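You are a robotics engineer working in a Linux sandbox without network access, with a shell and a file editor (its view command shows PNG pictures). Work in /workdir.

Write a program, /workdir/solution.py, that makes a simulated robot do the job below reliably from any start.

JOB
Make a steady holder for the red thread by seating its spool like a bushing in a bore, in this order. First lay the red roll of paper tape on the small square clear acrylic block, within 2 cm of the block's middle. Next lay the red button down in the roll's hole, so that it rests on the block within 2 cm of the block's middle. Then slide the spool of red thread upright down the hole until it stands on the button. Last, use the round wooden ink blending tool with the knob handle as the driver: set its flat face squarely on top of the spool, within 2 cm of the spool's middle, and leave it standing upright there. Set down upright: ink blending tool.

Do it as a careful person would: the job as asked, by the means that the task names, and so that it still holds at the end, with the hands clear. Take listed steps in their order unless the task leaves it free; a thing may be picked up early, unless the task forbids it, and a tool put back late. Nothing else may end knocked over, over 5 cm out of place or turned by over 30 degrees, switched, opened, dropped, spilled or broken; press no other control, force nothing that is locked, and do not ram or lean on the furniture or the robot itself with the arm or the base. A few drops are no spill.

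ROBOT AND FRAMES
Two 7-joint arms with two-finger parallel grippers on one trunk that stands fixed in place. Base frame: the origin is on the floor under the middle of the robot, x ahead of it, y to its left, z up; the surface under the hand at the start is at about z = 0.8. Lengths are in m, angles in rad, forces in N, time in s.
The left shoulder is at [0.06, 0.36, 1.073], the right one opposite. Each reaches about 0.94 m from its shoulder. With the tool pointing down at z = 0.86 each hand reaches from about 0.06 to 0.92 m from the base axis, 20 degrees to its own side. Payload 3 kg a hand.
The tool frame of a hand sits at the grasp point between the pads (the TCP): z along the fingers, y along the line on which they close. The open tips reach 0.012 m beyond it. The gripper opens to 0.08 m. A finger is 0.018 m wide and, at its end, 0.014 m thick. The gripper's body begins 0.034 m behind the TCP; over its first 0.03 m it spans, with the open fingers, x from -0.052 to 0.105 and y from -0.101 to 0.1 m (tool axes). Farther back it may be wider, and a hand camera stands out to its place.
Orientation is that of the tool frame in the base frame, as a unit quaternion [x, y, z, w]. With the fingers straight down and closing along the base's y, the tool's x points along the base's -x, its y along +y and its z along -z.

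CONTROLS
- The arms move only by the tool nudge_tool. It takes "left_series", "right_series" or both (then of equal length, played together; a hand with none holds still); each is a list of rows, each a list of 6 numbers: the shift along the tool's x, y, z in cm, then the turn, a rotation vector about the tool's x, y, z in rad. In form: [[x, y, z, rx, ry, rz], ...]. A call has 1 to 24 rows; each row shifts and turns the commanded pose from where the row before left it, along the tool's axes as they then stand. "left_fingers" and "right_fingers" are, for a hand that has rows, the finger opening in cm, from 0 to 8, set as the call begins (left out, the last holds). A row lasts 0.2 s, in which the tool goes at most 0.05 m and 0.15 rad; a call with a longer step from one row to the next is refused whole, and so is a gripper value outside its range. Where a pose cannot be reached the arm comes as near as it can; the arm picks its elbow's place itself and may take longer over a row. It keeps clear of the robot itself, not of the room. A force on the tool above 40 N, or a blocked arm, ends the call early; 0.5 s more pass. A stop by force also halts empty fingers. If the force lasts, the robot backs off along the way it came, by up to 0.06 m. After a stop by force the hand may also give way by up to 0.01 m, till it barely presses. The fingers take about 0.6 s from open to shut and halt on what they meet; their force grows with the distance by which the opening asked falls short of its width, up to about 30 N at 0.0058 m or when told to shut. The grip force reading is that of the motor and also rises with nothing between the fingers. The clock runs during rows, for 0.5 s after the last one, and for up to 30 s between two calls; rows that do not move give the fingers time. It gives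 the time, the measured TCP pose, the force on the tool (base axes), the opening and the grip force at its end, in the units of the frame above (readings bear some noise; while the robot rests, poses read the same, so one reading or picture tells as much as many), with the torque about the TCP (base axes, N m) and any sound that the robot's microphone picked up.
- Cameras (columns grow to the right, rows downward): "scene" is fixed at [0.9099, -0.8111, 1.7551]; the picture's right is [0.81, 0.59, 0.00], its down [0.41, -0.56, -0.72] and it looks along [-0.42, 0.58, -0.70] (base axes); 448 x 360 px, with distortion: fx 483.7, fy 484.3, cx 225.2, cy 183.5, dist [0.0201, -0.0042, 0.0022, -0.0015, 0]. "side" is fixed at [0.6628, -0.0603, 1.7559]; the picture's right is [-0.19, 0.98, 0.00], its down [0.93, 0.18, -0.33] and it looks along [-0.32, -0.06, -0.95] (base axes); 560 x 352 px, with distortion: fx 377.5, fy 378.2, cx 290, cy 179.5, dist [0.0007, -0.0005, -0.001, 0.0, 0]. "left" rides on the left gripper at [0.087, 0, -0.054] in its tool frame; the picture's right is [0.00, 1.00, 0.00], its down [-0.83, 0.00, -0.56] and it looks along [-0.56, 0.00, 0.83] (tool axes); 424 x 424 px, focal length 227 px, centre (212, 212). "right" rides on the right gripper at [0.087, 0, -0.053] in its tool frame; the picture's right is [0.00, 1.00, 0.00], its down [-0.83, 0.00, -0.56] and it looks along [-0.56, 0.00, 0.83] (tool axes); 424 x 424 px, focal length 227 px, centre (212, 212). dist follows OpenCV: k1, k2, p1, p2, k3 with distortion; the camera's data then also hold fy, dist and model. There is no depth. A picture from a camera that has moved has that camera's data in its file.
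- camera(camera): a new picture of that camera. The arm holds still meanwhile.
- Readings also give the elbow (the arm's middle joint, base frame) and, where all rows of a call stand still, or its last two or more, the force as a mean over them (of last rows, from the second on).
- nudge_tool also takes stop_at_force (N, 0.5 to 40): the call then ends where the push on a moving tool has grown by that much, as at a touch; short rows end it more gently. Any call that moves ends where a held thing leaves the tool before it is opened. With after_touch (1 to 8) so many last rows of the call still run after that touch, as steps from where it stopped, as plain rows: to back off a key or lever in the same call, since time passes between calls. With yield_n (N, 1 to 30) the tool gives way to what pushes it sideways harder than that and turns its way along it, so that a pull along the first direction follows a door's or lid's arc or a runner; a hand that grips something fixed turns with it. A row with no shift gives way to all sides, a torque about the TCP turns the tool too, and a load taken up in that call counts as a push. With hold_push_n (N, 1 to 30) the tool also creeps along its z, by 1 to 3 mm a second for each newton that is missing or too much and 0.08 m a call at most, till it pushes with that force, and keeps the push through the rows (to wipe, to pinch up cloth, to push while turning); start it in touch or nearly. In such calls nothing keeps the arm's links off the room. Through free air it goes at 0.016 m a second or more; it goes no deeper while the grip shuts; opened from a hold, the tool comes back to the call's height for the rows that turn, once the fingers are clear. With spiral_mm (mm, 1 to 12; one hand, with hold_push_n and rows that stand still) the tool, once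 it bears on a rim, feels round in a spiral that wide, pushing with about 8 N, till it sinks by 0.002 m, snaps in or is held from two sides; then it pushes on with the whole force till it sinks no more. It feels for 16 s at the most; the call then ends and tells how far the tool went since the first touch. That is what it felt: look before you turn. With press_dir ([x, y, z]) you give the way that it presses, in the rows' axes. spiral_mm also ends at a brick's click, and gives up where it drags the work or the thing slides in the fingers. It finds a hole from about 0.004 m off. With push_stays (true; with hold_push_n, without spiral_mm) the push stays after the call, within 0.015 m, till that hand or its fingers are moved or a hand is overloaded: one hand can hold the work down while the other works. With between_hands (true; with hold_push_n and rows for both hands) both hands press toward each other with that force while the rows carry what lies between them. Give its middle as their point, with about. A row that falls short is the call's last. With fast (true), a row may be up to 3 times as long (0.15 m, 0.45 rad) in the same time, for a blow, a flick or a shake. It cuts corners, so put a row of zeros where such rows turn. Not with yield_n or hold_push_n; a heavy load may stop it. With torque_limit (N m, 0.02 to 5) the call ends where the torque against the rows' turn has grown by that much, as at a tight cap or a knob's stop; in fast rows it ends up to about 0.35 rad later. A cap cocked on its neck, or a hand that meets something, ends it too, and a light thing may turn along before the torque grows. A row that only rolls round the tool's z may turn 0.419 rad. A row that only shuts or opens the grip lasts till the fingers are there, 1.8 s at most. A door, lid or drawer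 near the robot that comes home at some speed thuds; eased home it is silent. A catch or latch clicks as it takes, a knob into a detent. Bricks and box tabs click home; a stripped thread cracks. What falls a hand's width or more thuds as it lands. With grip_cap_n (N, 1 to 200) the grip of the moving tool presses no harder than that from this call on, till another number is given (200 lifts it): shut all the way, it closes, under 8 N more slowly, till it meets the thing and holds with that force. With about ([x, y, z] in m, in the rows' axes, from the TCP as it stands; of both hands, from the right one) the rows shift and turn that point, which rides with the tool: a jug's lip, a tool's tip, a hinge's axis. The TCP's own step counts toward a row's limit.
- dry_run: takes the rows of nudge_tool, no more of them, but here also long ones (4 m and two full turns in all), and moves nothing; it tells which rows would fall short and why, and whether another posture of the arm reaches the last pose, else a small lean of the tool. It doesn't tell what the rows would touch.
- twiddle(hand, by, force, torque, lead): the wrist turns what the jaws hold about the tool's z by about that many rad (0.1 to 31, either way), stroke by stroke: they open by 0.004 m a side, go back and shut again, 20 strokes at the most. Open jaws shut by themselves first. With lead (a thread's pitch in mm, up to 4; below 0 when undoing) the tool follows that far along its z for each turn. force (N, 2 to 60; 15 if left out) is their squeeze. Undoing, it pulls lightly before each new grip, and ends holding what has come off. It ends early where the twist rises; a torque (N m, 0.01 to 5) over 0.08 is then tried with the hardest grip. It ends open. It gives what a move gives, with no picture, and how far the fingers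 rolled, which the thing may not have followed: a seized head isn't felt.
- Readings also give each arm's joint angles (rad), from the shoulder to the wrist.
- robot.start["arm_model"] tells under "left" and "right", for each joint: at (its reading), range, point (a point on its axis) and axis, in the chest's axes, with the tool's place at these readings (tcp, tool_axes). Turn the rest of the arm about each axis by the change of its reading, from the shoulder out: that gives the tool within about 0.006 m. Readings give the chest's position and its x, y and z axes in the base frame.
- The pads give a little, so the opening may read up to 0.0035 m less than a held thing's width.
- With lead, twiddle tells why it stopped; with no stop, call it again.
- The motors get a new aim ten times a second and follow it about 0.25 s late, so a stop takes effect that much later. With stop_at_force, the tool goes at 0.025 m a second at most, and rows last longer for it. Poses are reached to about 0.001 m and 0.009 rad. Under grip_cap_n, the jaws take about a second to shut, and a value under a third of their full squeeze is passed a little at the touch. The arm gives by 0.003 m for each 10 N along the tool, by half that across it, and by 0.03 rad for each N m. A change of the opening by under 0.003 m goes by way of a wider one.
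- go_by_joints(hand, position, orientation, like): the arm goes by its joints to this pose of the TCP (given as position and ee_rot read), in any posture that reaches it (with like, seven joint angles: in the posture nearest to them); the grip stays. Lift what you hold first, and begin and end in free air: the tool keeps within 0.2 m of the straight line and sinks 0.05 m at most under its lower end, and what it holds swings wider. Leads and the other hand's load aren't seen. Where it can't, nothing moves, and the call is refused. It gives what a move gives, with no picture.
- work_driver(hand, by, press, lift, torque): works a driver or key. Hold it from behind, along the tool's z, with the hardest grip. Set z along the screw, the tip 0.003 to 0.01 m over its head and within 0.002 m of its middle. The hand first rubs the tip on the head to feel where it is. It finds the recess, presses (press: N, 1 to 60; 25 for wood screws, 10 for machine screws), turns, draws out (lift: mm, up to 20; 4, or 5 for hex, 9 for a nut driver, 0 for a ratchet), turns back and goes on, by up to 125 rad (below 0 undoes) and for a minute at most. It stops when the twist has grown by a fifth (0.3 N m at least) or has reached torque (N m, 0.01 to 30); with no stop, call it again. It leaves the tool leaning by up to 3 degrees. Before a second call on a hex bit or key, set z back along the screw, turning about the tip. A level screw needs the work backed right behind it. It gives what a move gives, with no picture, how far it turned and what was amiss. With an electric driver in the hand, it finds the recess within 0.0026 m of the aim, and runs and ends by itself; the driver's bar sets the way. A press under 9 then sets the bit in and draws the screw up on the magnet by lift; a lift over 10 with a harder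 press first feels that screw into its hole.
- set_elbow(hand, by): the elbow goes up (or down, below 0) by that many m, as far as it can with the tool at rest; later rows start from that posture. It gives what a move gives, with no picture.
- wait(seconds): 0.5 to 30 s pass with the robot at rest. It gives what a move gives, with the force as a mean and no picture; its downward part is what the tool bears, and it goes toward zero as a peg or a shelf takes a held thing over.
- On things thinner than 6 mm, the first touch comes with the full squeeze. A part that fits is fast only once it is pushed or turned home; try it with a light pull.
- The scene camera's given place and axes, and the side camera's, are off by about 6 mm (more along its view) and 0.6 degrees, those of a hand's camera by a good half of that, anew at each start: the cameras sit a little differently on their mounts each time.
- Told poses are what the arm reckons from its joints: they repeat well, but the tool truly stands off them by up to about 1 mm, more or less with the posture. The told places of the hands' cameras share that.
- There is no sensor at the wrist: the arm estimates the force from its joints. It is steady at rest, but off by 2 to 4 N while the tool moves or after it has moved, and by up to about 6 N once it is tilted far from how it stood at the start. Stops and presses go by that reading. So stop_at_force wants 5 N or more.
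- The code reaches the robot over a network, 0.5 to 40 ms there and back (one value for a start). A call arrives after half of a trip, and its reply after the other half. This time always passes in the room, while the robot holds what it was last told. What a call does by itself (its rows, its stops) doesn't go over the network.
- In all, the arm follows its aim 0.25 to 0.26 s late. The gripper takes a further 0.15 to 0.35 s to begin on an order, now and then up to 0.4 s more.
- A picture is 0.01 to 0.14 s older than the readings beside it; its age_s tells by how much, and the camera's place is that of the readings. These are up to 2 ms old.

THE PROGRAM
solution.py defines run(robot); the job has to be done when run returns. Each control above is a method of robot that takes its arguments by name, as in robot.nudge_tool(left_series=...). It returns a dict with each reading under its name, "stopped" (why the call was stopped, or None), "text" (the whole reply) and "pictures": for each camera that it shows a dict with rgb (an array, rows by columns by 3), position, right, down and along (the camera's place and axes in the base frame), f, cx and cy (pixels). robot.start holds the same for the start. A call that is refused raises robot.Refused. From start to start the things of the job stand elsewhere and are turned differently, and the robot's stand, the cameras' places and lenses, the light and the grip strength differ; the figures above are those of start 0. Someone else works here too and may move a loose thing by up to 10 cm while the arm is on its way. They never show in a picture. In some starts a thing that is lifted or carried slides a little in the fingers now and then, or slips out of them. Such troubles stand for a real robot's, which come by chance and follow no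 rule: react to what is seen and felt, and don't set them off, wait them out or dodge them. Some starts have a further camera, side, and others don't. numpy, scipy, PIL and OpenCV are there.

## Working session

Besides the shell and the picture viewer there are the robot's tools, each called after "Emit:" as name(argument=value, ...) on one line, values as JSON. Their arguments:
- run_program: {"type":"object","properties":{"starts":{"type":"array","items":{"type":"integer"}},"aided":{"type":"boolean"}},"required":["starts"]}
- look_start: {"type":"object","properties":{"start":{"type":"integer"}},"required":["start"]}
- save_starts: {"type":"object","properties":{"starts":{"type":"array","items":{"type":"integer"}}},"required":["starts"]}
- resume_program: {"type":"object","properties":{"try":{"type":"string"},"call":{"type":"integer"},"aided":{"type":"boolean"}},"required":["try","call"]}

Start 0 reads:
time: 0.0
left_position: [0.6303, 0.2029, 1.0499]
left_ee_rot: [0.0, 1.0, 0.0, 0.0]
left_contact_force: [0.0, 0.0, 0.0]
left_ft_torque: [0.0, 0.0, 0.0]
left_width: 0.08
left_finger_force: 0.1
left_joint angles: [0.19, 0.148, 0.082, 1.936, -0.014, 1.058, 0.278]
left_elbow: [0.1848, 0.3291, 1.3732]
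right_position: [0.5032, -0.3123, 1.1013]
right_ee_rot: [0.0, 1.0, 0.0, 0.0]
right_contact_force: [0.0, 0.0, 0.0]
right_ft_torque: [0.0, 0.0, 0.0]
right_width: 0.08
right_finger_force: 0.1
right_joint angles: [0.028, -0.332, 0.073, 2.344, 0.026, 1.127, 0.086]
right_elbow: [0.0351, -0.3549, 1.3989]
chest position: [0.0001, -0.0001, 1.0731]
chest axes: [[1.0, -0.0002, 0.0], [0.0002, 1.0, 0.0], [0.0, 0.0, 1.0]]
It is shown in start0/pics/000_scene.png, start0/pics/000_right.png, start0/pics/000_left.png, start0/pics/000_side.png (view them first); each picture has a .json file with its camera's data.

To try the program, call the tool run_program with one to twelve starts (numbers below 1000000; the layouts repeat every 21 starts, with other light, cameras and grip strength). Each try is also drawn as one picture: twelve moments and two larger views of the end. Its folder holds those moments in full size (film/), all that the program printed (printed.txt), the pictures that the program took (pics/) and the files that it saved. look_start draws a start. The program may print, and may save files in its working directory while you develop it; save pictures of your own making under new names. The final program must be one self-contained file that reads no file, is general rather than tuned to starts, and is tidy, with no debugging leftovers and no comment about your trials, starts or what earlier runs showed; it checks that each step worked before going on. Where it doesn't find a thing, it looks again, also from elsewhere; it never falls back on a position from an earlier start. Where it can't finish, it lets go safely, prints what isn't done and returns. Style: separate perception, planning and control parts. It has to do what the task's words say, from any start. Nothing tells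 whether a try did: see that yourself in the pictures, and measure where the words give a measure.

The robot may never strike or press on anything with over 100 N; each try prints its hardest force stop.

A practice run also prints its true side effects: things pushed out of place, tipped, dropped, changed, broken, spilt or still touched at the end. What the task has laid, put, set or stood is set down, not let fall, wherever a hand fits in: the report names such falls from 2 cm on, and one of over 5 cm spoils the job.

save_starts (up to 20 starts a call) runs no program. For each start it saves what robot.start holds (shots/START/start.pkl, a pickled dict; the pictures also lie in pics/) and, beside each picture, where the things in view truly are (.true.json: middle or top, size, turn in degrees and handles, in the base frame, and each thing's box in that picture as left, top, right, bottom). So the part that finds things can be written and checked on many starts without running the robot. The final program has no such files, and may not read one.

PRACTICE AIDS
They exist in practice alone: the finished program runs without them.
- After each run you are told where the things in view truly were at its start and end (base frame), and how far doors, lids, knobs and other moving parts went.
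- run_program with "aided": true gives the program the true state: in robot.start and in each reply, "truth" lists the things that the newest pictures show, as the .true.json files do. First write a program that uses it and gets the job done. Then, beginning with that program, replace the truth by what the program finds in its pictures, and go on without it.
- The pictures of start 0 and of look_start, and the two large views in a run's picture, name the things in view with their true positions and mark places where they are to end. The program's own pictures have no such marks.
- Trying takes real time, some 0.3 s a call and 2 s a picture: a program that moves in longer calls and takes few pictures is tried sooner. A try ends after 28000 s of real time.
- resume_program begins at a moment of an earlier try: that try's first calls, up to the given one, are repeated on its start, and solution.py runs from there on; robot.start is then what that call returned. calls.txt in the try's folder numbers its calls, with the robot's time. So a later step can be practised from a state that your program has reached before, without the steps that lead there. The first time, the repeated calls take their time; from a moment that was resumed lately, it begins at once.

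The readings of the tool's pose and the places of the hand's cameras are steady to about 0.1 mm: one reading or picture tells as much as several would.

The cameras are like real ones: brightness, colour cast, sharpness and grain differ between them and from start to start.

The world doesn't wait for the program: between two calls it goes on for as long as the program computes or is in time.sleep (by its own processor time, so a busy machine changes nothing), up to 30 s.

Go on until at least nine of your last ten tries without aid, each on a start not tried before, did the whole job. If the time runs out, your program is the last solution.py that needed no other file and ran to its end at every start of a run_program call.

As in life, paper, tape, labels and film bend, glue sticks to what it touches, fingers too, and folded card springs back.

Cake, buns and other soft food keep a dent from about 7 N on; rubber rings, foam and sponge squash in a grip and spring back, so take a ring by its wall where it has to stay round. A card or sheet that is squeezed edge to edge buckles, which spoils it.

```bash
cd /workdir; ls -laR . | head -50; cat start0/pics/*.json; nproc; free -g; python3 -c "import numpy, scipy, cv2, PIL; print(numpy.__version__, scipy.__version__, cv2.__version__, PIL.__version__)"; python3 --version; pip list 2>/dev/null
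```

```text
.:
total 16
drwxr-xr-x  4 agent agent 4096 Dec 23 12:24 .
drwxr-xr-x 22 root  root  4096 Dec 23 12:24 ..
drwxr-xr-x  2 agent agent 4096 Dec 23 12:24 pics
drwxr-xr-x  3 agent agent 4096 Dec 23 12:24 start0

./pics:
total 8
drwxr-xr-x 2 agent agent 4096 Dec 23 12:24 .
drwxr-xr-x 4 agent agent 4096 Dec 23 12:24 ..

./start0:
total 12
drwxr-xr-x 3 agent agent 4096 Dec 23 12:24 .
drwxr-xr-x 4 agent agent 4096 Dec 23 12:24 ..
drwxr-xr-x 2 agent agent 4096 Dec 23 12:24 pics

./start0/pics:
total 1132
drwxr-xr-x 2 agent agent   4096 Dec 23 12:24 .
drwxr-xr-x 3 agent agent   4096 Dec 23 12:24 ..
-rw-r--r-- 1 agent agent    196 Jan  1  1970 000_left.json
-rw-r--r-- 1 agent agent 258990 Jan  1  1970 000_left.png
-rw-r--r-- 1 agent agent    191 Jan  1  1970 000_right.json
-rw-r--r-- 1 agent agent 289693 Jan  1  1970 000_right.png
-rw-r--r-- 1 agent agent    277 Jan  1  1970 000_scene.json
-rw-r--r-- 1 agent agent 261861 Jan  1  1970 000_scene.png
-rw-r--r-- 1 agent agent    273 Jan  1  1970 000_side.json
-rw-r--r-- 1 agent agent 319378 Jan  1  1970 000_side.png
{"position": [0.5434, 0.2027, 1.1031], "right": [0.0021, 1.0, 0.0011], "down": [0.8273, -0.0023, 0.5619], "along": [0.5619, -0.0003, -0.8273], "f": 227.1, "cx": 212.0, "cy": 212.0, "age_s": 0.115}{"position": [0.4165, -0.311, 1.1549], "right": [0.002, 1.0, 0.0007], "down": [0.827, -0.002, 0.5621], "along": [0.5621, -0.0006, -0.827], "f": 227.1, "cx": 212.0, "cy": 212.0, "age_s": 0.13}{"position": [0.9099, -0.8111, 1.7551], "right": [0.8082, 0.5889, 0.0], "down": [0.4101, -0.5628, -0.7177], "along": [-0.4226, 0.5801, -0.6964], "f": 483.7, "cx": 225.2, "cy": 183.5, "fy": 484.3, "dist": [0.0201, -0.0042, 0.0022, -0.0015, 0], "model": "radial", "age_s": 0.114}{"position": [0.6628, -0.0603, 1.7559], "right": [-0.1896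, 0.9819, 0.0], "down": [0.9282, 0.1792, -0.3262], "along": [-0.3203, -0.0618, -0.9453], "f": 377.5, "cx": 290.0, "cy": 179.5, "fy": 378.2, "dist": [0.0007, -0.0005, -0.001, 0.0, 0], "model": "radial", "age_s": 0.14}2
               total        used        free      shared  buff/cache   available
Mem:               3           0           3           0           0           3
Swap:              0           0           0
2.3.5 1.16.1 4.12.0 12.3.0
Python 3.13.15
```

View /workdir/start0/pics/000_scene.png

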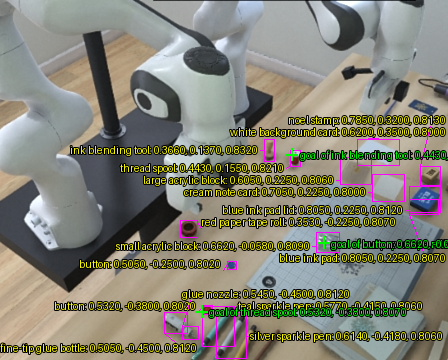

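View /workdir/start0/pics/000_side.png

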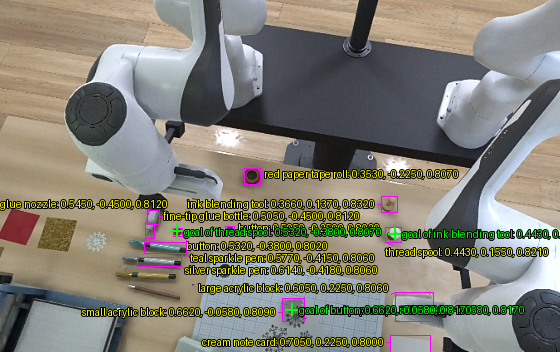

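View /workdir/start0/pics/000_left.png

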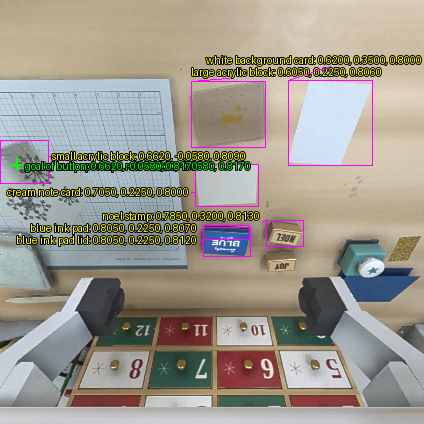

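View /workdir/start0/pics/000_right.png

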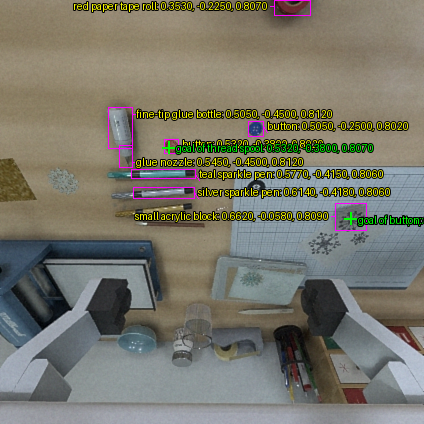

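Emit:
save_starts(starts=[0,1,2,3,4,5,6,7,8,9,10,11,12,13,14,15,16,17,18,19])

```text
shots/0: start.pkl, pics/000_scene.true.json, pics/000_right.true.json, pics/000_left.true.json, pics/000_side.true.json
shots/1: start.pkl, pics/000_scene.true.json, pics/000_right.true.json, pics/000_left.true.json, pics/000_side.true.json
shots/2: start.pkl, pics/000_scene.true.json, pics/000_right.true.json, pics/000_left.true.json, pics/000_side.true.json
shots/3: start.pkl, pics/000_scene.true.json, pics/000_right.true.json, pics/000_left.true.json, pics/000_side.true.json
shots/4: start.pkl, pics/000_scene.true.json, pics/000_right.true.json, pics/000_left.true.json, pics/000_side.true.json
shots/5: start.pkl, pics/000_scene.true.json, pics/000_right.true.json, pics/000_left.true.json, pics/000_side.true.json
shots/6: start.pkl, pics/000_scene.true.json, pics/000_right.true.json, pics/000_left.true.json, pics/000_side.true.json
shots/7: start.pkl, pics/000_scene.true.json, pics/000_right.true.json, pics/000_left.true.json, pics/000_side.true.json
shots/8: start.pkl, pics/000_scene.true.json, pics/000_right.true.json, pics/000_left.true.json, pics/000_side.true.json
shots/9: start.pkl, pics/000_scene.true.json, pics/000_right.true.json, pics/000_left.true.json, pics/000_side.true.json
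shots/10: start.pkl, pics/000_scene.true.json, pics/000_right.true.json, pics/000_left.true.json, pics/000_side.true.json
shots/11: start.pkl, pics/000_scene.true.json, pics/000_right.true.json, pics/000_left.true.json, pics/000_side.true.json
shots/12: start.pkl, pics/000_scene.true.json, pics/000_right.true.json, pics/000_left.true.json, pics/000_side.true.json
shots/13: start.pkl, pics/000_scene.true.json, pics/000_right.true.json, pics/000_left.true.json, pics/000_side.true.json
shots/14: start.pkl, pics/000_scene.true.json, pics/000_right.true.json, pics/000_left.true.json, pics/000_side.true.json
shots/15: start.pkl, pics/000_scene.true.json, pics/000_right.true.json, pics/000_left.true.json, pics/000_side.true.json
shots/16: start.pkl, pics/000_scene.true.json, pics/000_right.true.json, pics/000_left.true.json, pics/000_side.true.json
shots/17: start.pkl, pics/000_scene.true.json, pics/000_right.true.json, pics/000_left.true.json, pics/000_side.true.json
shots/18: start.pkl, pics/000_scene.true.json, pics/000_right.true.json, pics/000_left.true.json, pics/000_side.true.json
shots/19: start.pkl, pics/000_scene.true.json, pics/000_right.true.json, pics/000_left.true.json, pics/000_side.true.json
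```

```bash
cd /workdir; ls -R shots/0; for c in scene side left right; do echo $c; cat shots/0/pics/000_$c.true.json; echo; done; python3 -c "
import pickle
d=pickle.load(open('shots/0/start.pkl','rb'))
for k,v in d.items():
    if k=='pictures':
        for c,p in v.items(): print(c,{a:(b if a!='rgb' else b.shape) for a,b in p.items()})
    else: print(k,repr(v))
"
```

```text
shots/0:
pics
start.pkl

shots/0/pics:
000_left.json
000_left.png
000_left.true.json
000_right.json
000_right.png
000_right.true.json
000_scene.json
000_scene.png
000_scene.true.json
000_side.json
000_side.png
000_side.true.json
scene
{"time_s": 0.0, "things": [{"name": "red paper tape roll", "centre": [0.353, -0.225, 0.807], "size": [0.042, 0.04, 0.015], "yaw": -166.0, "tilt": 0, "foot_top_z": [0.8, 0.815], "box": [180, 220, 197, 237]}, {"name": "small acrylic block", "centre": [0.662, -0.058, 0.809], "size": [0.048, 0.048, 0.01], "yaw": -75.0, "tilt": 0, "foot_top_z": [0.804, 0.814], "box": [316, 232, 339, 252]}, {"name": "button", "centre": [0.532, -0.38, 0.802], "size": [0.022, 0.021, 0.004], "yaw": 92.0, "tilt": 0, "foot_top_z": [0.8, 0.804], "box": [202, 305, 212, 314]}, {"name": "thread spool", "centre": [0.443, 0.155, 0.821], "size": [0.028, 0.028, 0.043], "yaw": 37.0, "tilt": 0, "foot_top_z": [0.8, 0.843], "box": [290, 150, 300, 166]}, {"name": "ink blending tool", "centre": [0.366, 0.137, 0.832], "size": [0.032, 0.032, 0.065], "yaw": 111.0, "tilt": 0, "foot_top_z": [0.8, 0.865], "box": [264, 139, 274, 161]}, {"name": "large acrylic block", "centre": [0.605, 0.225, 0.806], "size": [0.084, 0.064, 0.012], "yaw": -82.0, "tilt": 0, "foot_top_z": [0.8, 0.812], "box": [340, 157, 371, 184]}, {"name": "cream note card", "centre": [0.705, 0.225, 0.8], "size": [0.089, 0.064, 0.0], "yaw": -87.0,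 "tilt": 0, "foot_top_z": [0.8, 0.8], "box": [372, 174, 404, 201]}, {"name": "white background card", "centre": [0.62, 0.35, 0.8], "size": [0.075, 0.1, 0.0], "yaw": -94.0, "tilt": 0, "foot_top_z": [0.8, 0.8], "box": [357, 139, 399, 165]}, {"name": "blue ink pad lid", "centre": [0.805, 0.225, 0.812], "size": [0.075, 0.052, 0.011], "yaw": -95.0, "tilt": 0, "foot_top_z": [0.807, 0.818], "box": [409, 186, 440, 212]}, {"name": "blue ink pad", "centre": [0.805, 0.225, 0.807], "size": [0.075, 0.052, 0.014], "yaw": -95.0, "tilt": 0, "foot_top_z": [0.8, 0.813], "box": [409, 199, 438, 214]}, {"name": "button", "centre": [0.505, -0.25, 0.802], "size": [0.022, 0.021, 0.004], "yaw": -90.0, "tilt": 0, "foot_top_z": [0.8, 0.804], "box": [227, 261, 236, 269]}, {"name": "noel stamp", "centre": [0.785, 0.32, 0.813], "size": [0.05, 0.03, 0.026], "yaw": -100.0, "tilt": 0, "foot_top_z": [0.8, 0.826], "box": [420, 166, 440, 185]}, {"name": "teal sparkle pen", "centre": [0.577, -0.415, 0.806], "size": [0.011, 0.011, 0.139], "yaw": 92.0, "tilt": 90, "foot_top_z": [0.8, 0.811], "box": [202, 306, 234, 346]}, {"name": "fine-tip glue bottle", "centre": [0.505, -0.45, 0.812], "size": [0.024, 0.024, 0.061], "yaw": -90.0, "tilt": 90, "foot_top_z": [0.8, 0.824], "box": [164, 312, 187, 333]}, {"name": "glue nozzle", "centre": [0.545, -0.45, 0.812], "size": [0.018, 0.018, 0.033], "yaw": -90.0, "tilt": 90, "foot_top_z": [0.803, 0.821], "box": [182, 326, 198, 339]}, {"name": "silver sparkle pen", "centre": [0.614, -0.418, 0.806], "size": [0.011, 0.011, 0.139], "yaw": 95.0, "tilt": 90, "foot_top_z": [0.8, 0.811], "box": [216, 315, 246, 358]}]}
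side
{"time_s": 0.0, "things": [{"name": "red paper tape roll", "centre": [0.353, -0.225, 0.807], "size": [0.042, 0.04, 0.015], "yaw": -166.0, "tilt": 0, "foot_top_z": [0.8, 0.815], "box": [244, 168, 260, 184]}, {"name": "small acrylic block", "centre": [0.662, -0.058, 0.809], "size": [0.048, 0.048, 0.01], "yaw": -75.0, "tilt": 0, "foot_top_z": [0.804, 0.814], "box": [282, 298, 304, 321]}, {"name": "button", "centre": [0.532, -0.38, 0.802], "size": [0.022, 0.021, 0.004], "yaw": 92.0, "tilt": 0, "foot_top_z": [0.8, 0.804], "box": [173, 228, 182, 236]}, {"name": "thread spool", "centre": [0.443, 0.155, 0.821], "size": [0.028, 0.028, 0.043], "yaw": 37.0, "tilt": 0, "foot_top_z": [0.8, 0.843], "box": [385, 227, 401, 242]}, {"name": "ink blending tool", "centre": [0.366, 0.137, 0.832], "size": [0.032, 0.032, 0.065], "yaw": 111.0, "tilt": 0, "foot_top_z": [0.8, 0.865], "box": [381, 196, 397, 212]}, {"name": "large acrylic block", "centre": [0.605, 0.225, 0.806], "size": [0.084, 0.064, 0.012], "yaw": -82.0, "tilt": 0, "foot_top_z": [0.8, 0.812], "box": [395, 292, 433, 321]}, {"name": "cream note card", "centre": [0.705, 0.225, 0.8], "size": [0.089, 0.064, 0.0], "yaw": -87.0, "tilt": 0, "foot_top_z": [0.8, 0.8], "box": [390, 335, 430, 362]}, {"name": "white background card", "centre": [0.62, 0.35, 0.8], "size": [0.075, 0.1, 0.0], "yaw": -94.0, "tilt": 0, "foot_top_z": [0.8, 0.8]}, {"name": "blue ink pad lid", "centre": [0.805, 0.225, 0.812], "size": [0.075, 0.052, 0.011], "yaw": -95.0, "tilt": 0, "foot_top_z": [0.807, 0.818]}, {"name": "blue ink pad", "centre": [0.805, 0.225, 0.807], "size": [0.075, 0.052, 0.014], "yaw": -95.0, "tilt": 0, "foot_top_z": [0.8, 0.813]}, {"name": "button", "centre": [0.505, -0.25, 0.802], "size": [0.022, 0.021, 0.004], "yaw": -90.0, "tilt": 0, "foot_top_z":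 [0.8, 0.804], "box": [225, 226, 234, 235]}, {"name": "noel stamp", "centre": [0.785, 0.32, 0.813], "size": [0.05, 0.03, 0.026], "yaw": -100.0, "tilt": 0, "foot_top_z": [0.8, 0.826]}, {"name": "teal sparkle pen", "centre": [0.577, -0.415, 0.806], "size": [0.011, 0.011, 0.139], "yaw": 92.0, "tilt": 90, "foot_top_z": [0.8, 0.811], "box": [144, 242, 186, 253]}, {"name": "fine-tip glue bottle", "centre": [0.505, -0.45, 0.812], "size": [0.024, 0.024, 0.061], "yaw": -90.0, "tilt": 90, "foot_top_z": [0.8, 0.824], "box": [147, 210, 159, 224]}, {"name": "glue nozzle", "centre": [0.545, -0.45, 0.812], "size": [0.018, 0.018, 0.033], "yaw": -90.0, "tilt": 90, "foot_top_z": [0.803, 0.821], "box": [145, 223, 154, 238]}, {"name": "silver sparkle pen", "centre": [0.614, -0.418, 0.806], "size": [0.011, 0.011, 0.139], "yaw": 95.0, "tilt": 90, "foot_top_z": [0.8, 0.811], "box": [137, 257, 181, 266]}]}
left
{"time_s": 0.0, "things": [{"name": "red paper tape roll", "centre": [0.353, -0.225, 0.807], "size": [0.042, 0.04, 0.015], "yaw": -166.0, "tilt": 0, "foot_top_z": [0.8, 0.815]}, {"name": "small acrylic block", "centre": [0.662, -0.058, 0.809], "size": [0.048, 0.048, 0.01], "yaw": -75.0, "tilt": 0, "foot_top_z": [0.804, 0.814], "box": [0, 140, 48, 183]}, {"name": "button", "centre": [0.532, -0.38, 0.802], "size": [0.022, 0.021, 0.004], "yaw": 92.0, "tilt": 0, "foot_top_z": [0.8, 0.804]}, {"name": "thread spool", "centre": [0.443, 0.155, 0.821], "size": [0.028, 0.028, 0.043], "yaw": 37.0, "tilt": 0, "foot_top_z": [0.8, 0.843]}, {"name": "ink blending tool", "centre": [0.366, 0.137, 0.832], "size": [0.032, 0.032, 0.065], "yaw": 111.0, "tilt": 0, "foot_top_z": [0.8, 0.865]}, {"name": "large acrylic block", "centre": [0.605, 0.225, 0.806], "size": [0.084, 0.064, 0.012], "yaw": -82.0, "tilt":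 0, "foot_top_z": [0.8, 0.812], "box": [191, 81, 265, 147]}, {"name": "cream note card", "centre": [0.705, 0.225, 0.8], "size": [0.089, 0.064, 0.0], "yaw": -87.0, "tilt": 0, "foot_top_z": [0.8, 0.8], "box": [195, 164, 258, 206]}, {"name": "white background card", "centre": [0.62, 0.35, 0.8], "size": [0.075, 0.1, 0.0], "yaw": -94.0, "tilt": 0, "foot_top_z": [0.8, 0.8], "box": [288, 80, 372, 165]}, {"name": "blue ink pad lid", "centre": [0.805, 0.225, 0.812], "size": [0.075, 0.052, 0.011], "yaw": -95.0, "tilt": 0, "foot_top_z": [0.807, 0.818], "box": [203, 227, 250, 256]}, {"name": "blue ink pad", "centre": [0.805, 0.225, 0.807], "size": [0.075, 0.052, 0.014], "yaw": -95.0, "tilt": 0, "foot_top_z": [0.8, 0.813], "box": [203, 225, 249, 239]}, {"name": "button", "centre": [0.505, -0.25, 0.802], "size": [0.022, 0.021, 0.004], "yaw": -90.0, "tilt": 0, "foot_top_z": [0.8, 0.804]}, {"name": "noel stamp", "centre": [0.785, 0.32, 0.813], "size": [0.05, 0.03, 0.026], "yaw": -100.0, "tilt": 0, "foot_top_z": [0.8, 0.826], "box": [266, 220, 303, 246]}, {"name": "teal sparkle pen", "centre": [0.577, -0.415, 0.806], "size": [0.011, 0.011, 0.139], "yaw": 92.0, "tilt": 90, "foot_top_z": [0.8, 0.811]}, {"name": "fine-tip glue bottle", "centre": [0.505, -0.45, 0.812], "size": [0.024, 0.024, 0.061], "yaw": -90.0, "tilt": 90, "foot_top_z": [0.8, 0.824]}, {"name": "glue nozzle", "centre": [0.545, -0.45, 0.812], "size": [0.018, 0.018, 0.033], "yaw": -90.0, "tilt": 90, "foot_top_z": [0.803, 0.821]}, {"name": "silver sparkle pen", "centre": [0.614, -0.418, 0.806], "size": [0.011, 0.011, 0.139], "yaw": 95.0, "tilt": 90, "foot_top_z": [0.8, 0.811]}]}
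right
{"time_s": 0.0, "things": [{"name": "red paper tape roll", "centre": [0.353, -0.225, 0.807], "size": [0.042, 0.04, 0.015], "yaw": -166.0, "tilt": 0, "foot_top_z": [0.8, 0.815], "box": [274, 0, 310, 15]}, {"name": "small acrylic block", "centre": [0.662, -0.058, 0.809], "size": [0.048, 0.048, 0.01], "yaw": -75.0, "tilt": 0, "foot_top_z": [0.804, 0.814], "box": [335, 203, 366, 230]}, {"name": "button", "centre": [0.532, -0.38, 0.802], "size": [0.022, 0.021, 0.004], "yaw": 92.0, "tilt": 0, "foot_top_z": [0.8, 0.804], "box": [164, 139, 178, 153]}, {"name": "thread spool", "centre": [0.443, 0.155, 0.821], "size": [0.028, 0.028, 0.043], "yaw": 37.0, "tilt": 0, "foot_top_z": [0.8, 0.843]}, {"name": "ink blending tool", "centre": [0.366, 0.137, 0.832], "size": [0.032, 0.032, 0.065], "yaw": 111.0, "tilt": 0, "foot_top_z": [0.8, 0.865]}, {"name": "large acrylic block", "centre": [0.605, 0.225, 0.806], "size": [0.084, 0.064, 0.012], "yaw": -82.0, "tilt": 0, "foot_top_z": [0.8, 0.812]}, {"name": "cream note card", "centre": [0.705, 0.225, 0.8], "size": [0.089, 0.064, 0.0], "yaw": -87.0, "tilt": 0, "foot_top_z": [0.8, 0.8]}, {"name": "white background card", "centre": [0.62, 0.35, 0.8], "size": [0.075, 0.1, 0.0], "yaw": -94.0, "tilt": 0, "foot_top_z": [0.8, 0.8]}, {"name": "blue ink pad lid", "centre": [0.805, 0.225, 0.812], "size": [0.075, 0.052, 0.011], "yaw": -95.0, "tilt": 0, "foot_top_z": [0.807, 0.818]}, {"name": "blue ink pad", "centre": [0.805, 0.225, 0.807], "size": [0.075, 0.052, 0.014], "yaw": -95.0, "tilt": 0, "foot_top_z": [0.8, 0.813]}, {"name": "button", "centre": [0.505, -0.25, 0.802], "size": [0.022, 0.021, 0.004], "yaw": -90.0, "tilt": 0, "foot_top_z": [0.8, 0.804], "box": [248, 121, 263, 136]}, {"name": "noel stamp", "centre": [0.785, 0.32, 0.813], "size": [0.05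, 0.03, 0.026], "yaw": -100.0, "tilt": 0, "foot_top_z": [0.8, 0.826]}, {"name": "teal sparkle pen", "centre": [0.577, -0.415, 0.806], "size": [0.011, 0.011, 0.139], "yaw": 92.0, "tilt": 90, "foot_top_z": [0.8, 0.811], "box": [131, 169, 195, 178]}, {"name": "fine-tip glue bottle", "centre": [0.505, -0.45, 0.812], "size": [0.024, 0.024, 0.061], "yaw": -90.0, "tilt": 90, "foot_top_z": [0.8, 0.824], "box": [108, 107, 132, 148]}, {"name": "glue nozzle", "centre": [0.545, -0.45, 0.812], "size": [0.018, 0.018, 0.033], "yaw": -90.0, "tilt": 90, "foot_top_z": [0.803, 0.821], "box": [119, 145, 132, 167]}, {"name": "silver sparkle pen", "centre": [0.614, -0.418, 0.806], "size": [0.011, 0.011, 0.139], "yaw": 95.0, "tilt": 90, "foot_top_z": [0.8, 0.811], "box": [133, 187, 194, 198]}]}
stopped None
text 'time: 0.0\nleft_position: [0.6303, 0.2029, 1.0499]\nleft_ee_rot: [0.0, 1.0, 0.0, 0.0]\nleft_contact_force: [0.0, 0.0, 0.0]\nleft_ft_torque: [0.0, 0.0, 0.0]\nleft_width: 0.08\nleft_finger_force: 0.1\nleft_joint angles: [0.19, 0.148, 0.082, 1.936, -0.014, 1.058, 0.278]\nleft_elbow: [0.1848, 0.3291, 1.3732]\nright_position: [0.5032, -0.3123, 1.1013]\nright_ee_rot: [0.0, 1.0, 0.0, 0.0]\nright_contact_force: [0.0, 0.0, 0.0]\nright_ft_torque: [0.0, 0.0, 0.0]\nright_width: 0.08\nright_finger_force: 0.1\nright_joint angles: [0.028, -0.332, 0.073, 2.344, 0.026, 1.127, 0.086]\nright_elbow: [0.0351, -0.3549, 1.3989]\nchest position: [0.0001, -0.0001, 1.0731]\nchest axes: [[1.0, -0.0002, 0.0], [0.0002, 1.0, 0.0], [0.0, 0.0, 1.0]]'
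time 0.0
left_position [0.6303, 0.2029, 1.0499]
left_ee_rot [0.0, 1.0, 0.0, 0.0]
left_contact_force [0.0, 0.0, 0.0]
left_ft_torque [0.0, 0.0, 0.0]
left_width 0.08
left_finger_force 0.1
left_joint angles [0.19, 0.148, 0.082, 1.936, -0.014, 1.058, 0.278]
left_elbow [0.1848, 0.3291, 1.3732]
right_position [0.5032, -0.3123, 1.1013]
right_ee_rot [0.0, 1.0, 0.0, 0.0]
right_contact_force [0.0, 0.0, 0.0]
right_ft_torque [0.0, 0.0, 0.0]
right_width 0.08
right_finger_force 0.1
right_joint angles [0.028, -0.332, 0.073, 2.344, 0.026, 1.127, 0.086]
right_elbow [0.0351, -0.3549, 1.3989]
chest position [0.0001, -0.0001, 1.0731]
chest axes [[1.0, -0.0002, 0.0], [0.0002, 1.0, 0.0], [0.0, 0.0, 1.0]]
scene {'position': array([ 0.9099, -0.8111,  1.7551]), 'right': array([0.8082, 0.5889, 0.    ]), 'down': array([ 0.4101, -0.5628, -0.7177]), 'along': array([-0.4226,  0.5801, -0.6964]), 'f': 483.7, 'cx': 225.2, 'cy': 183.5, 'fy': 484.3, 'dist': array([ 0.0201, -0.0042,  0.0022, -0.0015,  0.    ]), 'model': 'radial', 'age_s': 0.114, 'rgb': (360, 448, 3)}
right {'position': array([ 0.4165, -0.311 ,  1.1549]), 'right': array([2.e-03, 1.e+00, 7.e-04]), 'down': array([ 0.827 , -0.002 ,  0.5621]), 'along': array([ 5.621e-01, -6.000e-04, -8.270e-01]), 'f': 227.1, 'cx': 212.0, 'cy': 212.0, 'age_s': 0.13, 'rgb': (424, 424, 3)}
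left {'position': array([0.5434, 0.2027, 1.1031]), 'right': array([0.0021, 1.    , 0.0011]), 'down': array([ 0.8273, -0.0023,  0.5619]), 'along': array([ 5.619e-01, -3.000e-04, -8.273e-01]), 'f': 227.1, 'cx': 212.0, 'cy': 212.0, 'age_s': 0.115, 'rgb': (424, 424, 3)}
side {'position': array([ 0.6628, -0.0603,  1.7559]), 'right': array([-0.1896,  0.9819,  0.    ]), 'down': array([ 0.9282,  0.1792, -0.3262]), 'along': array([-0.3203, -0.0618, -0.9453]), 'f': 377.5, 'cx': 290.0, 'cy': 179.5, 'fy': 378.2, 'dist': array([ 0.0007, -0.0005, -0.001 ,  0.    ,  0.    ]), 'model': 'radial', 'age_s': 0.14, 'rgb': (352, 560, 3)}
arm_model {'left': {'at': [0.19094, 0.1487, 0.08133, 1.93487, -0.01361, 1.05837, 0.27803], 'range': [[-2.86234, 2.86234], [-1.72788, 1.72788], [-2.86234, 2.86234], [0.10472, 3.03687], [-2.86234, 2.86234], [-0.57596, 3.12414], [-3.64774, 2.07694]], 'point': [[0.06, 0.36, 0.0], [0.06, 0.36, 0.0], [0.106, 0.3511, 0.3125], [0.1845, 0.3291, 0.3003], [0.5456, 0.2272, 0.184], [0.5456, 0.2272, 0.184], [0.6302, 0.203, 0.077]], 'axis': [[0.0, 0.0, -1.0], [0.1897, 0.9818, 0.0], [-0.1455, 0.0281, -0.989], [0.2681, 0.9633, -0.012], [-0.8381, 0.2394, 0.4901], [0.2745, 0.9616, -0.0001], [-0.0001, 0.0001, 1.0]], 'slides': [False, False, False, False, False, False, False], 'tcp': [0.6302, 0.203, -0.023], 'tool_axes': [[-1.0, 0.0, -0.0001], [0.0, 1.0, -0.0001], [0.0001, -0.0001, -1.0]]}, 'right': {'at': [0.02845, -0.33126, 0.07278, 2.34485, 0.02583, 1.12696, 0.08622], 'range': [[-2.86234, 2.86234], [-1.72788, 1.72788], [-2.86234, 2.86234], [0.10472, 3.03687], [-2.86234, 2.86234], [-0.57596, 3.12414], [-3.64774, 2.07694]], 'point': [[0.06, -0.36, 0.0], [0.06, -0.36, 0.0], [-0.0427, -0.3629, 0.2988], [0.0349, -0.3547, 0.3256], [0.4155, -0.3197, 0.2353], [0.4155, -0.3197, 0.2353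], [0.5032, -0.3122, 0.1284]], 'axis': [[0.0, 0.0, 1.0], [-0.0285, 0.9996, 0.0], [-0.3251, -0.0093, 0.9456], [-0.0971, 0.995, -0.0236], [0.8999, 0.0777, -0.4291], [-0.0861, 0.9963, -0.0003], [0.0004, -0.0002, -1.0]], 'slides': [False, False, False, False, False, False, False], 'tcp': [0.5033, -0.3122, 0.0284], 'tool_axes': [[-1.0, 0.0, -0.0004], [0.0, 1.0, -0.0002], [0.0004, -0.0002, -1.0]]}}
```

Emit:
save_starts(starts=[20,21,22,23,24,25,26,27,28,29,30,31,32,33,34,35,36,37,38,39])

```text
shots/20: start.pkl, pics/000_scene.true.json, pics/000_right.true.json, pics/000_left.true.json, pics/000_side.true.json
shots/21: start.pkl, pics/000_scene.true.json, pics/000_right.true.json, pics/000_left.true.json, pics/000_side.true.json
shots/22: start.pkl, pics/000_scene.true.json, pics/000_right.true.json, pics/000_left.true.json, pics/000_side.true.json
shots/23: start.pkl, pics/000_scene.true.json, pics/000_right.true.json, pics/000_left.true.json, pics/000_side.true.json
shots/24: start.pkl, pics/000_scene.true.json, pics/000_right.true.json, pics/000_left.true.json, pics/000_side.true.json
shots/25: start.pkl, pics/000_scene.true.json, pics/000_right.true.json, pics/000_left.true.json, pics/000_side.true.json
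shots/26: start.pkl, pics/000_scene.true.json, pics/000_right.true.json, pics/000_left.true.json, pics/000_side.true.json
shots/27: start.pkl, pics/000_scene.true.json, pics/000_right.true.json, pics/000_left.true.json, pics/000_side.true.json
shots/28: start.pkl, pics/000_scene.true.json, pics/000_right.true.json, pics/000_left.true.json, pics/000_side.true.json
shots/29: start.pkl, pics/000_scene.true.json, pics/000_right.true.json, pics/000_left.true.json, pics/000_side.true.json
shots/30: start.pkl, pics/000_scene.true.json, pics/000_right.true.json, pics/000_left.true.json, pics/000_side.true.json
shots/31: start.pkl, pics/000_scene.true.json, pics/000_right.true.json, pics/000_left.true.json, pics/000_side.true.json
shots/32: start.pkl, pics/000_scene.true.json, pics/000_right.true.json, pics/000_left.true.json, pics/000_side.true.json
shots/33: start.pkl, pics/000_scene.true.json, pics/000_right.true.json, pics/000_left.true.json, pics/000_side.true.json
shots/34: start.pkl, pics/000_scene.true.json, pics/000_right.true.json, pics/000_left.true.json, pics/000_side.true.json
shots/35: start.pkl, pics/000_scene.true.json, pics/000_right.true.json, pics/000_left.true.json, pics/000_side.true.json
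shots/36: start.pkl, pics/000_scene.true.json, pics/000_right.true.json, pics/000_left.true.json, pics/000_side.true.json
shots/37: start.pkl, pics/000_scene.true.json, pics/000_right.true.json, pics/000_left.true.json, pics/000_side.true.json
shots/38: start.pkl, pics/000_scene.true.json, pics/000_right.true.json, pics/000_left.true.json, pics/000_side.true.json
shots/39: start.pkl, pics/000_scene.true.json, pics/000_right.true.json, pics/000_left.true.json, pics/000_side.true.json
```

```bash
cd /workdir; mkdir -p dev; cat > dev/mont.py <<'E'
import pickle,sys,numpy as np,cv2
def load(s): return pickle.load(open(f'/workdir/shots/{s}/start.pkl','rb'))
if __name__=='__main__':
    s=int(sys.argv[1]); d=load(s)
    ims=[]
    for c in ['scene','side','left','right']:
        im=np.zeros((848,1120,3),np.uint8)
        if c in d['pictures']:
            r=cv2.resize(d['pictures'][c]['rgb'],None,fx=2,fy=2,interpolation=cv2.INTER_CUBIC)[:848,:1120]
            im[:r.shape[0],:r.shape[1]]=r
        ims.append(im)
    m=np.vstack([np.hstack([ims[0][:720,:900],ims[1][:720]]),np.hstack([ims[2][:,:900],ims[3]])])
    cv2.imwrite(f'/workdir/dev/m{s}.png',m[...,::-1])
E
python3 dev/mont.py 0; python3 - <<'E'
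import json,pickle,glob
for s in range(40):
    d=pickle.load(open(f'/workdir/shots/{s}/start.pkl','rb'))
    T={}
    th=json.load(open(f'/workdir/shots/{s}/pics/000_scene.true.json'))['things']
    out=[]
    for t in th:
        if t['name'] in('red paper tape roll','small acrylic block','button','thread spool','ink blending tool'):
            out.append(f"{t['name'].split()[-1]}:{t['centre']}y{t['yaw']:.0f}"+(f" TILT{t['tilt']}" if t['tilt'] else ''))
    print(s,list(d['pictures']),d['left_position'],d['right_position'],d['chest position'],len(th));print('   ',' '.join(out))
E
```

```text
0 ['scene', 'right', 'left', 'side'] [0.6303, 0.2029, 1.0499] [0.5032, -0.3123, 1.1013] [0.0001, -0.0001, 1.0731] 16
    roll:[0.353, -0.225, 0.807]y-166 block:[0.662, -0.058, 0.809]y-75 button:[0.532, -0.38, 0.802]y92 spool:[0.443, 0.155, 0.821]y37 tool:[0.366, 0.137, 0.832]y111 button:[0.505, -0.25, 0.802]y-90
1 ['scene', 'right', 'left', 'side'] [0.53, 0.2429, 1.1238] [0.5326, -0.2032, 1.0682] [-0.0002, -0.0, 1.073] 16
    roll:[0.504, 0.103, 0.807]y57 block:[0.712, -0.058, 0.809]y-75 button:[0.538, -0.299, 0.802]y146 spool:[0.565, 0.101, 0.821]y139 tool:[0.43, 0.1, 0.832]y153 button:[0.555, -0.25, 0.802]y-90
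2 ['scene', 'right', 'left', 'side'] [0.6073, 0.1959, 1.1471] [0.5177, -0.3074, 1.116] [-0.0002, -0.0, 1.073] 16
    roll:[0.4, -0.046, 0.807]y141 block:[0.712, -0.108, 0.809]y-75 button:[0.516, -0.231, 0.802]y168 spool:[0.578, 0.019, 0.821]y-139 tool:[0.464, 0.059, 0.832]y-160 button:[0.555, -0.3, 0.802]y-90
3 ['scene', 'right', 'left', 'side'] [0.5187, 0.3373, 1.1496] [0.6708, -0.1307, 1.1222] [-0.0, 0.0001, 1.073] 16
    roll:[0.476, -0.167, 0.807]y-82 block:[0.712, -0.008, 0.809]y-75 button:[0.416, -0.197, 0.802]y38 spool:[0.588, 0.353, 0.821]y-23 tool:[0.462, 0.05, 0.832]y-61 button:[0.555, -0.2, 0.802]y-90
4 ['scene', 'right', 'left', 'side'] [0.4977, 0.2789, 1.0788] [0.4971, -0.1488, 1.0647] [0.0, -0.0002, 1.0729] 16
    roll:[0.398, 0.093, 0.807]y136 block:[0.712, -0.058, 0.809]y-75 button:[0.407, -0.238, 0.802]y-174 spool:[0.533, 0.273, 0.821]y40 tool:[0.479, 0.078, 0.832]y-40 button:[0.555, -0.25, 0.802]y-90
5 ['scene', 'right', 'left', 'side'] [0.5987, 0.2777, 1.1022] [0.555, -0.2037, 1.1448] [0.0001, -0.0001, 1.073] 16
    roll:[0.449, -0.205, 0.807]y91 block:[0.612, -0.058, 0.809]y-75 button:[0.493, -0.133, 0.802]y178 spool:[0.467, 0.376, 0.821]y-129 tool:[0.441, -0.08, 0.832]y130 button:[0.455, -0.25, 0.802]y-90
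6 ['scene', 'right', 'left', 'side'] [0.4132, 0.3107, 1.1152] [0.6722, -0.1363, 1.0514] [0.0001, -0.0001, 1.073] 16
    roll:[0.317, -0.061, 0.807]y175 block:[0.612, -0.058, 0.809]y-75 button:[0.274, -0.264, 0.802]y49 spool:[0.362, 0.291, 0.821]y-41 tool:[0.389, 0.189, 0.832]y159 button:[0.455, -0.25, 0.802]y-90
7 ['scene', 'right', 'left', 'side'] [0.4682, 0.3096, 1.0666] [0.6353, -0.1921, 1.1171] [-0.0001, -0.0002, 1.073] 16
    roll:[0.598, 0.025, 0.807]y89 block:[0.862, 0.042, 0.809]y-75 button:[0.57, -0.231, 0.802]y48 spool:[0.627, 0.212, 0.821]y-163 tool:[0.536, 0.088, 0.832]y-68 button:[0.705, -0.15, 0.802]y-90
8 ['scene', 'right', 'left', 'side'] [0.6376, 0.1486, 1.1052] [0.4601, -0.2706, 1.1215] [-0.0001, 0.0001, 1.073] 16
    roll:[0.478, -0.038, 0.807]y-151 block:[0.612, -0.008, 0.809]y-75 button:[0.444, -0.302, 0.802]y157 spool:[0.444, 0.068, 0.821]y-31 tool:[0.381, -0.065, 0.832]y173 button:[0.455, -0.2, 0.802]y-90
9 ['scene', 'right', 'left', 'side'] [0.4891, 0.1822, 1.0549] [0.4273, -0.3051, 1.149] [-0.0002, 0.0, 1.0731] 16
    roll:[0.386, -0.15, 0.807]y68 block:[0.612, -0.108, 0.809]y-75 button:[0.475, -0.349, 0.802]y-122 spool:[0.399, 0.083, 0.821]y161 tool:[0.316, 0.11, 0.832]y-61 button:[0.455, -0.3, 0.802]y-90
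10 ['scene', 'right', 'left', 'side'] [0.5057, 0.3232, 1.1285] [0.515, -0.1378, 1.0998] [-0.0, 0.0001, 1.0731] 16
    roll:[0.312, -0.089, 0.807]y141 block:[0.612, -0.008, 0.809]y-75 button:[0.375, -0.008, 0.802]y-165 spool:[0.413, 0.167, 0.821]y-76 tool:[0.42, 0.32, 0.832]y46 button:[0.455, -0.2, 0.802]y-90
11 ['scene', 'right', 'left', 'side'] [0.4852, 0.3605, 1.1355] [0.6417, -0.2115, 1.0673] [-0.0001, 0.0, 1.0729] 16
    roll:[0.453, -0.152, 0.807]y178 block:[0.662, -0.008, 0.809]y-75 button:[0.529, -0.237, 0.802]y15 spool:[0.47, 0.342, 0.821]y-110 tool:[0.499, 0.271, 0.832]y-133 button:[0.505, -0.2, 0.802]y-90
12 ['scene', 'right', 'left', 'side'] [0.4845, 0.2407, 1.1495] [0.5742, -0.2728, 1.0506] [-0.0, 0.0001, 1.073] 16
    roll:[0.351, -0.222, 0.807]y-99 block:[0.612, -0.058, 0.809]y-75 button:[0.469, -0.198, 0.802]y61 spool:[0.352, 0.154, 0.821]y98 tool:[0.474, 0.296, 0.832]y38 button:[0.455, -0.25, 0.802]y-90
13 ['scene', 'right', 'left', 'side'] [0.4411, 0.2663, 1.1262] [0.5211, -0.1046, 1.0808] [-0.0002, 0.0, 1.073] 16
    roll:[0.415, -0.08, 0.807]y54 block:[0.712, -0.058, 0.809]y-75 button:[0.368, -0.225, 0.802]y15 spool:[0.477, 0.347, 0.821]y139 tool:[0.449, 0.15, 0.832]y43 button:[0.555, -0.25, 0.802]y-90
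14 ['scene', 'right', 'left', 'side'] [0.605, 0.1267, 1.0476] [0.4663, -0.3151, 1.1217] [0.0, 0.0, 1.073] 16
    roll:[0.37, -0.2, 0.807]y-168 block:[0.612, -0.008, 0.809]y-75 button:[0.462, -0.336, 0.802]y15 spool:[0.496, 0.062, 0.821]y2 tool:[0.383, 0.068, 0.832]y-7
15 ['scene', 'right', 'left', 'side'] [0.6073, 0.1121, 1.1317] [0.4801, -0.2519, 1.1066] [-0.0002, 0.0002, 1.073] 16
    roll:[0.454, 0.029, 0.807]y-105 block:[0.612, -0.058, 0.809]y-75 button:[0.36, -0.348, 0.802]y28 spool:[0.493, -0.03, 0.821]y8 tool:[0.381, -0.029, 0.832]y6 button:[0.455, -0.25, 0.802]y-90
16 ['scene', 'right', 'left', 'side'] [0.4416, 0.2891, 1.1215] [0.5448, -0.1172, 1.0726] [0.0, -0.0, 1.0728] 16
    roll:[0.505, -0.232, 0.807]y-39 block:[0.712, -0.008, 0.809]y-75 button:[0.53, -0.014, 0.802]y-26 spool:[0.598, 0.409, 0.821]y-162 tool:[0.483, 0.14, 0.832]y-137 button:[0.555, -0.2, 0.802]y-90
17 ['scene', 'right', 'left', 'side'] [0.4877, 0.2517, 1.097] [0.5477, -0.1742, 1.1392] [0.0001, 0.0001, 1.0729] 16
    roll:[0.462, -0.198, 0.807]y77 block:[0.612, -0.058, 0.809]y-75 button:[0.282, -0.089, 0.802]y174 spool:[0.353, 0.146, 0.821]y20 tool:[0.426, 0.223, 0.832]y118 button:[0.455, -0.25, 0.802]y-90
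18 ['scene', 'right', 'left', 'side'] [0.5012, 0.2123, 1.0471] [0.5655, -0.2144, 1.0943] [0.0, 0.0, 1.0731] 16
    roll:[0.384, 0.067, 0.807]y-77 block:[0.662, -0.058, 0.809]y-75 button:[0.435, -0.326, 0.802]y130 spool:[0.404, 0.163, 0.821]y-81 tool:[0.371, -0.136, 0.832]y11 button:[0.505, -0.25, 0.802]y-90
19 ['scene', 'right', 'left', 'side'] [0.3325, 0.0475, 1.1487] [0.5455, -0.4008, 1.1414] [-0.0001, 0.0, 1.073] 16
    roll:[0.397, -0.197, 0.807]y-78 block:[0.662, -0.058, 0.809]y-75 button:[0.515, -0.376, 0.802]y-1 spool:[0.545, 0.051, 0.821]y-8 tool:[0.333, -0.061, 0.832]y94 button:[0.505, -0.25, 0.802]y-90
20 ['scene', 'right', 'left', 'side'] [0.5103, 0.2632, 1.0556] [0.4887, -0.1904, 1.1346] [0.0001, 0.0001, 1.0731] 16
    roll:[0.523, 0.022, 0.807]y57 block:[0.662, -0.058, 0.809]y-75 button:[0.334, -0.269, 0.802]y-61 spool:[0.466, 0.257, 0.821]y-55 tool:[0.375, 0.042, 0.832]y149 button:[0.505, -0.25, 0.802]y-90
21 ['scene', 'right', 'left', 'side'] [0.5412, 0.2384, 1.1299] [0.5576, -0.2719, 1.1265] [0.0001, 0.0001, 1.073] 16
    roll:[0.353, -0.225, 0.807]y-166 block:[0.662, -0.058, 0.809]y-75 button:[0.532, -0.38, 0.802]y92 spool:[0.443, 0.155, 0.821]y37 tool:[0.366, 0.137, 0.832]y111 button:[0.505, -0.25, 0.802]y-90
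22 ['scene', 'right', 'left', 'side'] [0.6041, 0.3128, 1.0882] [0.5454, -0.2254, 1.0479] [-0.0001, -0.0001, 1.073] 16
    roll:[0.504, 0.103, 0.807]y57 block:[0.712, -0.058, 0.809]y-75 button:[0.538, -0.299, 0.802]y146 spool:[0.565, 0.101, 0.821]y139 tool:[0.43, 0.1, 0.832]y153 button:[0.555, -0.25, 0.802]y-90
23 ['scene', 'right', 'left', 'side'] [0.6162, 0.2581, 1.1395] [0.5512, -0.2715, 1.0756] [0.0, 0.0, 1.0731] 16
    roll:[0.4, -0.046, 0.807]y141 block:[0.712, -0.108, 0.809]y-75 button:[0.516, -0.231, 0.802]y168 spool:[0.578, 0.019, 0.821]y-139 tool:[0.464, 0.059, 0.832]y-160 button:[0.555, -0.3, 0.802]y-90
24 ['scene', 'right', 'left', 'side'] [0.5433, 0.2449, 1.1423] [0.6319, -0.2484, 1.1248] [0.0001, 0.0001, 1.0731] 16
    roll:[0.476, -0.167, 0.807]y-82 block:[0.712, -0.008, 0.809]y-75 button:[0.416, -0.197, 0.802]y38 spool:[0.588, 0.353, 0.821]y-23 tool:[0.462, 0.05, 0.832]y-61 button:[0.555, -0.2, 0.802]y-90
25 ['scene', 'right', 'left', 'side'] [0.6077, 0.3267, 1.0635] [0.6476, -0.2208, 1.0675] [0.0, 0.0, 1.0732] 16
    roll:[0.398, 0.093, 0.807]y136 block:[0.712, -0.058, 0.809]y-75 button:[0.407, -0.238, 0.802]y-174 spool:[0.533, 0.273, 0.821]y40 tool:[0.479, 0.078, 0.832]y-40 button:[0.555, -0.25, 0.802]y-90
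26 ['scene', 'right', 'left', 'side'] [0.5492, 0.3264, 1.1472] [0.6454, -0.2073, 1.0987] [-0.0001, -0.0001, 1.073] 16
    roll:[0.449, -0.205, 0.807]y91 block:[0.612, -0.058, 0.809]y-75 button:[0.493, -0.133, 0.802]y178 spool:[0.467, 0.376, 0.821]y-129 tool:[0.441, -0.08, 0.832]y130
27 ['scene', 'right', 'left', 'side'] [0.5353, 0.3047, 1.0844] [0.5596, -0.1767, 1.1412] [-0.0, -0.0, 1.073] 16
    roll:[0.317, -0.061, 0.807]y175 block:[0.612, -0.058, 0.809]y-75 button:[0.274, -0.264, 0.802]y49 spool:[0.362, 0.291, 0.821]y-41 tool:[0.389, 0.189, 0.832]y159 button:[0.455, -0.25, 0.802]y-90
28 ['scene', 'right', 'left', 'side'] [0.4833, 0.2233, 1.1083] [0.5615, -0.1698, 1.0467] [0.0001, -0.0001, 1.0729] 15
    roll:[0.598, 0.025, 0.807]y89 block:[0.862, 0.042, 0.809]y-75 button:[0.57, -0.231, 0.802]y48 spool:[0.627, 0.212, 0.821]y-163 tool:[0.536, 0.088, 0.832]y-68 button:[0.705, -0.15, 0.802]y-90
29 ['scene', 'right', 'left', 'side'] [0.6265, 0.2588, 1.1065] [0.5216, -0.2205, 1.1104] [0.0, -0.0001, 1.0731] 16
    roll:[0.478, -0.038, 0.807]y-151 block:[0.612, -0.008, 0.809]y-75 button:[0.444, -0.302, 0.802]y157 spool:[0.444, 0.068, 0.821]y-31 tool:[0.381, -0.065, 0.832]y173 button:[0.455, -0.2, 0.802]y-90
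30 ['scene', 'right', 'left', 'side'] [0.5897, 0.1783, 1.1302] [0.5712, -0.2767, 1.1213] [0.0001, -0.0, 1.0731] 16
    roll:[0.386, -0.15, 0.807]y68 block:[0.612, -0.108, 0.809]y-75 button:[0.475, -0.349, 0.802]y-122 spool:[0.399, 0.083, 0.821]y161 tool:[0.316, 0.11, 0.832]y-61 button:[0.455, -0.3, 0.802]y-90
31 ['scene', 'right', 'left', 'side'] [0.5461, 0.367, 1.0599] [0.5911, -0.1599, 1.0571] [-0.0, -0.0001, 1.073] 16
    roll:[0.312, -0.089, 0.807]y141 block:[0.612, -0.008, 0.809]y-75 button:[0.375, -0.008, 0.802]y-165 spool:[0.413, 0.167, 0.821]y-76 tool:[0.42, 0.32, 0.832]y46 button:[0.455, -0.2, 0.802]y-90
32 ['scene', 'right', 'left', 'side'] [0.4505, 0.2986, 1.1092] [0.552, -0.0909, 1.1178] [0.0001, 0.0002, 1.073] 16
    roll:[0.453, -0.152, 0.807]y178 block:[0.662, -0.008, 0.809]y-75 button:[0.529, -0.237, 0.802]y15 spool:[0.47, 0.342, 0.821]y-110 tool:[0.499, 0.271, 0.832]y-133 button:[0.505, -0.2, 0.802]y-90
33 ['scene', 'right', 'left', 'side'] [0.5223, 0.2879, 1.0526] [0.5078, -0.2256, 1.0764] [-0.0001, 0.0, 1.073] 16
    roll:[0.351, -0.222, 0.807]y-99 block:[0.612, -0.058, 0.809]y-75 button:[0.469, -0.198, 0.802]y61 spool:[0.352, 0.154, 0.821]y98 tool:[0.474, 0.296, 0.832]y38 button:[0.455, -0.25, 0.802]y-90
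34 ['scene', 'right', 'left', 'side'] [0.478, 0.3565, 1.1335] [0.5266, -0.1693, 1.0836] [0.0001, -0.0002, 1.0732] 16
    roll:[0.415, -0.08, 0.807]y54 block:[0.712, -0.058, 0.809]y-75 button:[0.368, -0.225, 0.802]y15 spool:[0.477, 0.347, 0.821]y139 tool:[0.449, 0.15, 0.832]y43 button:[0.555, -0.25, 0.802]y-90
35 ['scene', 'right', 'left', 'side'] [0.5714, 0.1644, 1.0687] [0.4775, -0.2446, 1.1461] [0.0001, 0.0001, 1.0731] 16
    roll:[0.37, -0.2, 0.807]y-168 block:[0.612, -0.008, 0.809]y-75 button:[0.462, -0.336, 0.802]y15 spool:[0.496, 0.062, 0.821]y2 tool:[0.383, 0.068, 0.832]y-7 button:[0.455, -0.2, 0.802]y-90
36 ['scene', 'right', 'left', 'side'] [0.6639, 0.1251, 1.0707] [0.4977, -0.276, 1.0863] [-0.0, -0.0, 1.0729] 16
    roll:[0.454, 0.029, 0.807]y-105 block:[0.612, -0.058, 0.809]y-75 button:[0.36, -0.348, 0.802]y28 spool:[0.493, -0.03, 0.821]y8 tool:[0.381, -0.029, 0.832]y6 button:[0.455, -0.25, 0.802]y-90
37 ['scene', 'right', 'left', 'side'] [0.5014, 0.344, 1.0757] [0.5653, -0.0645, 1.1188] [0.0001, -0.0001, 1.073] 16
    roll:[0.505, -0.232, 0.807]y-39 block:[0.712, -0.008, 0.809]y-75 button:[0.53, -0.014, 0.802]y-26 spool:[0.598, 0.409, 0.821]y-162 tool:[0.483, 0.14, 0.832]y-137 button:[0.555, -0.2, 0.802]y-90
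38 ['scene', 'right', 'left', 'side'] [0.5953, 0.254, 1.0817] [0.5064, -0.1559, 1.0577] [-0.0002, 0.0001, 1.073] 16
    roll:[0.462, -0.198, 0.807]y77 block:[0.612, -0.058, 0.809]y-75 button:[0.282, -0.089, 0.802]y174 spool:[0.353, 0.146, 0.821]y20 tool:[0.426, 0.223, 0.832]y118 button:[0.455, -0.25, 0.802]y-90
39 ['scene', 'right', 'left', 'side'] [0.5828, 0.1942, 1.0902] [0.5272, -0.2906, 1.0679] [0.0, -0.0, 1.0729] 16
    roll:[0.384, 0.067, 0.807]y-77 block:[0.662, -0.058, 0.809]y-75 button:[0.435, -0.326, 0.802]y130 spool:[0.404, 0.163, 0.821]y-81 tool:[0.371, -0.136, 0.832]y11 button:[0.505, -0.25, 0.802]y-90
```

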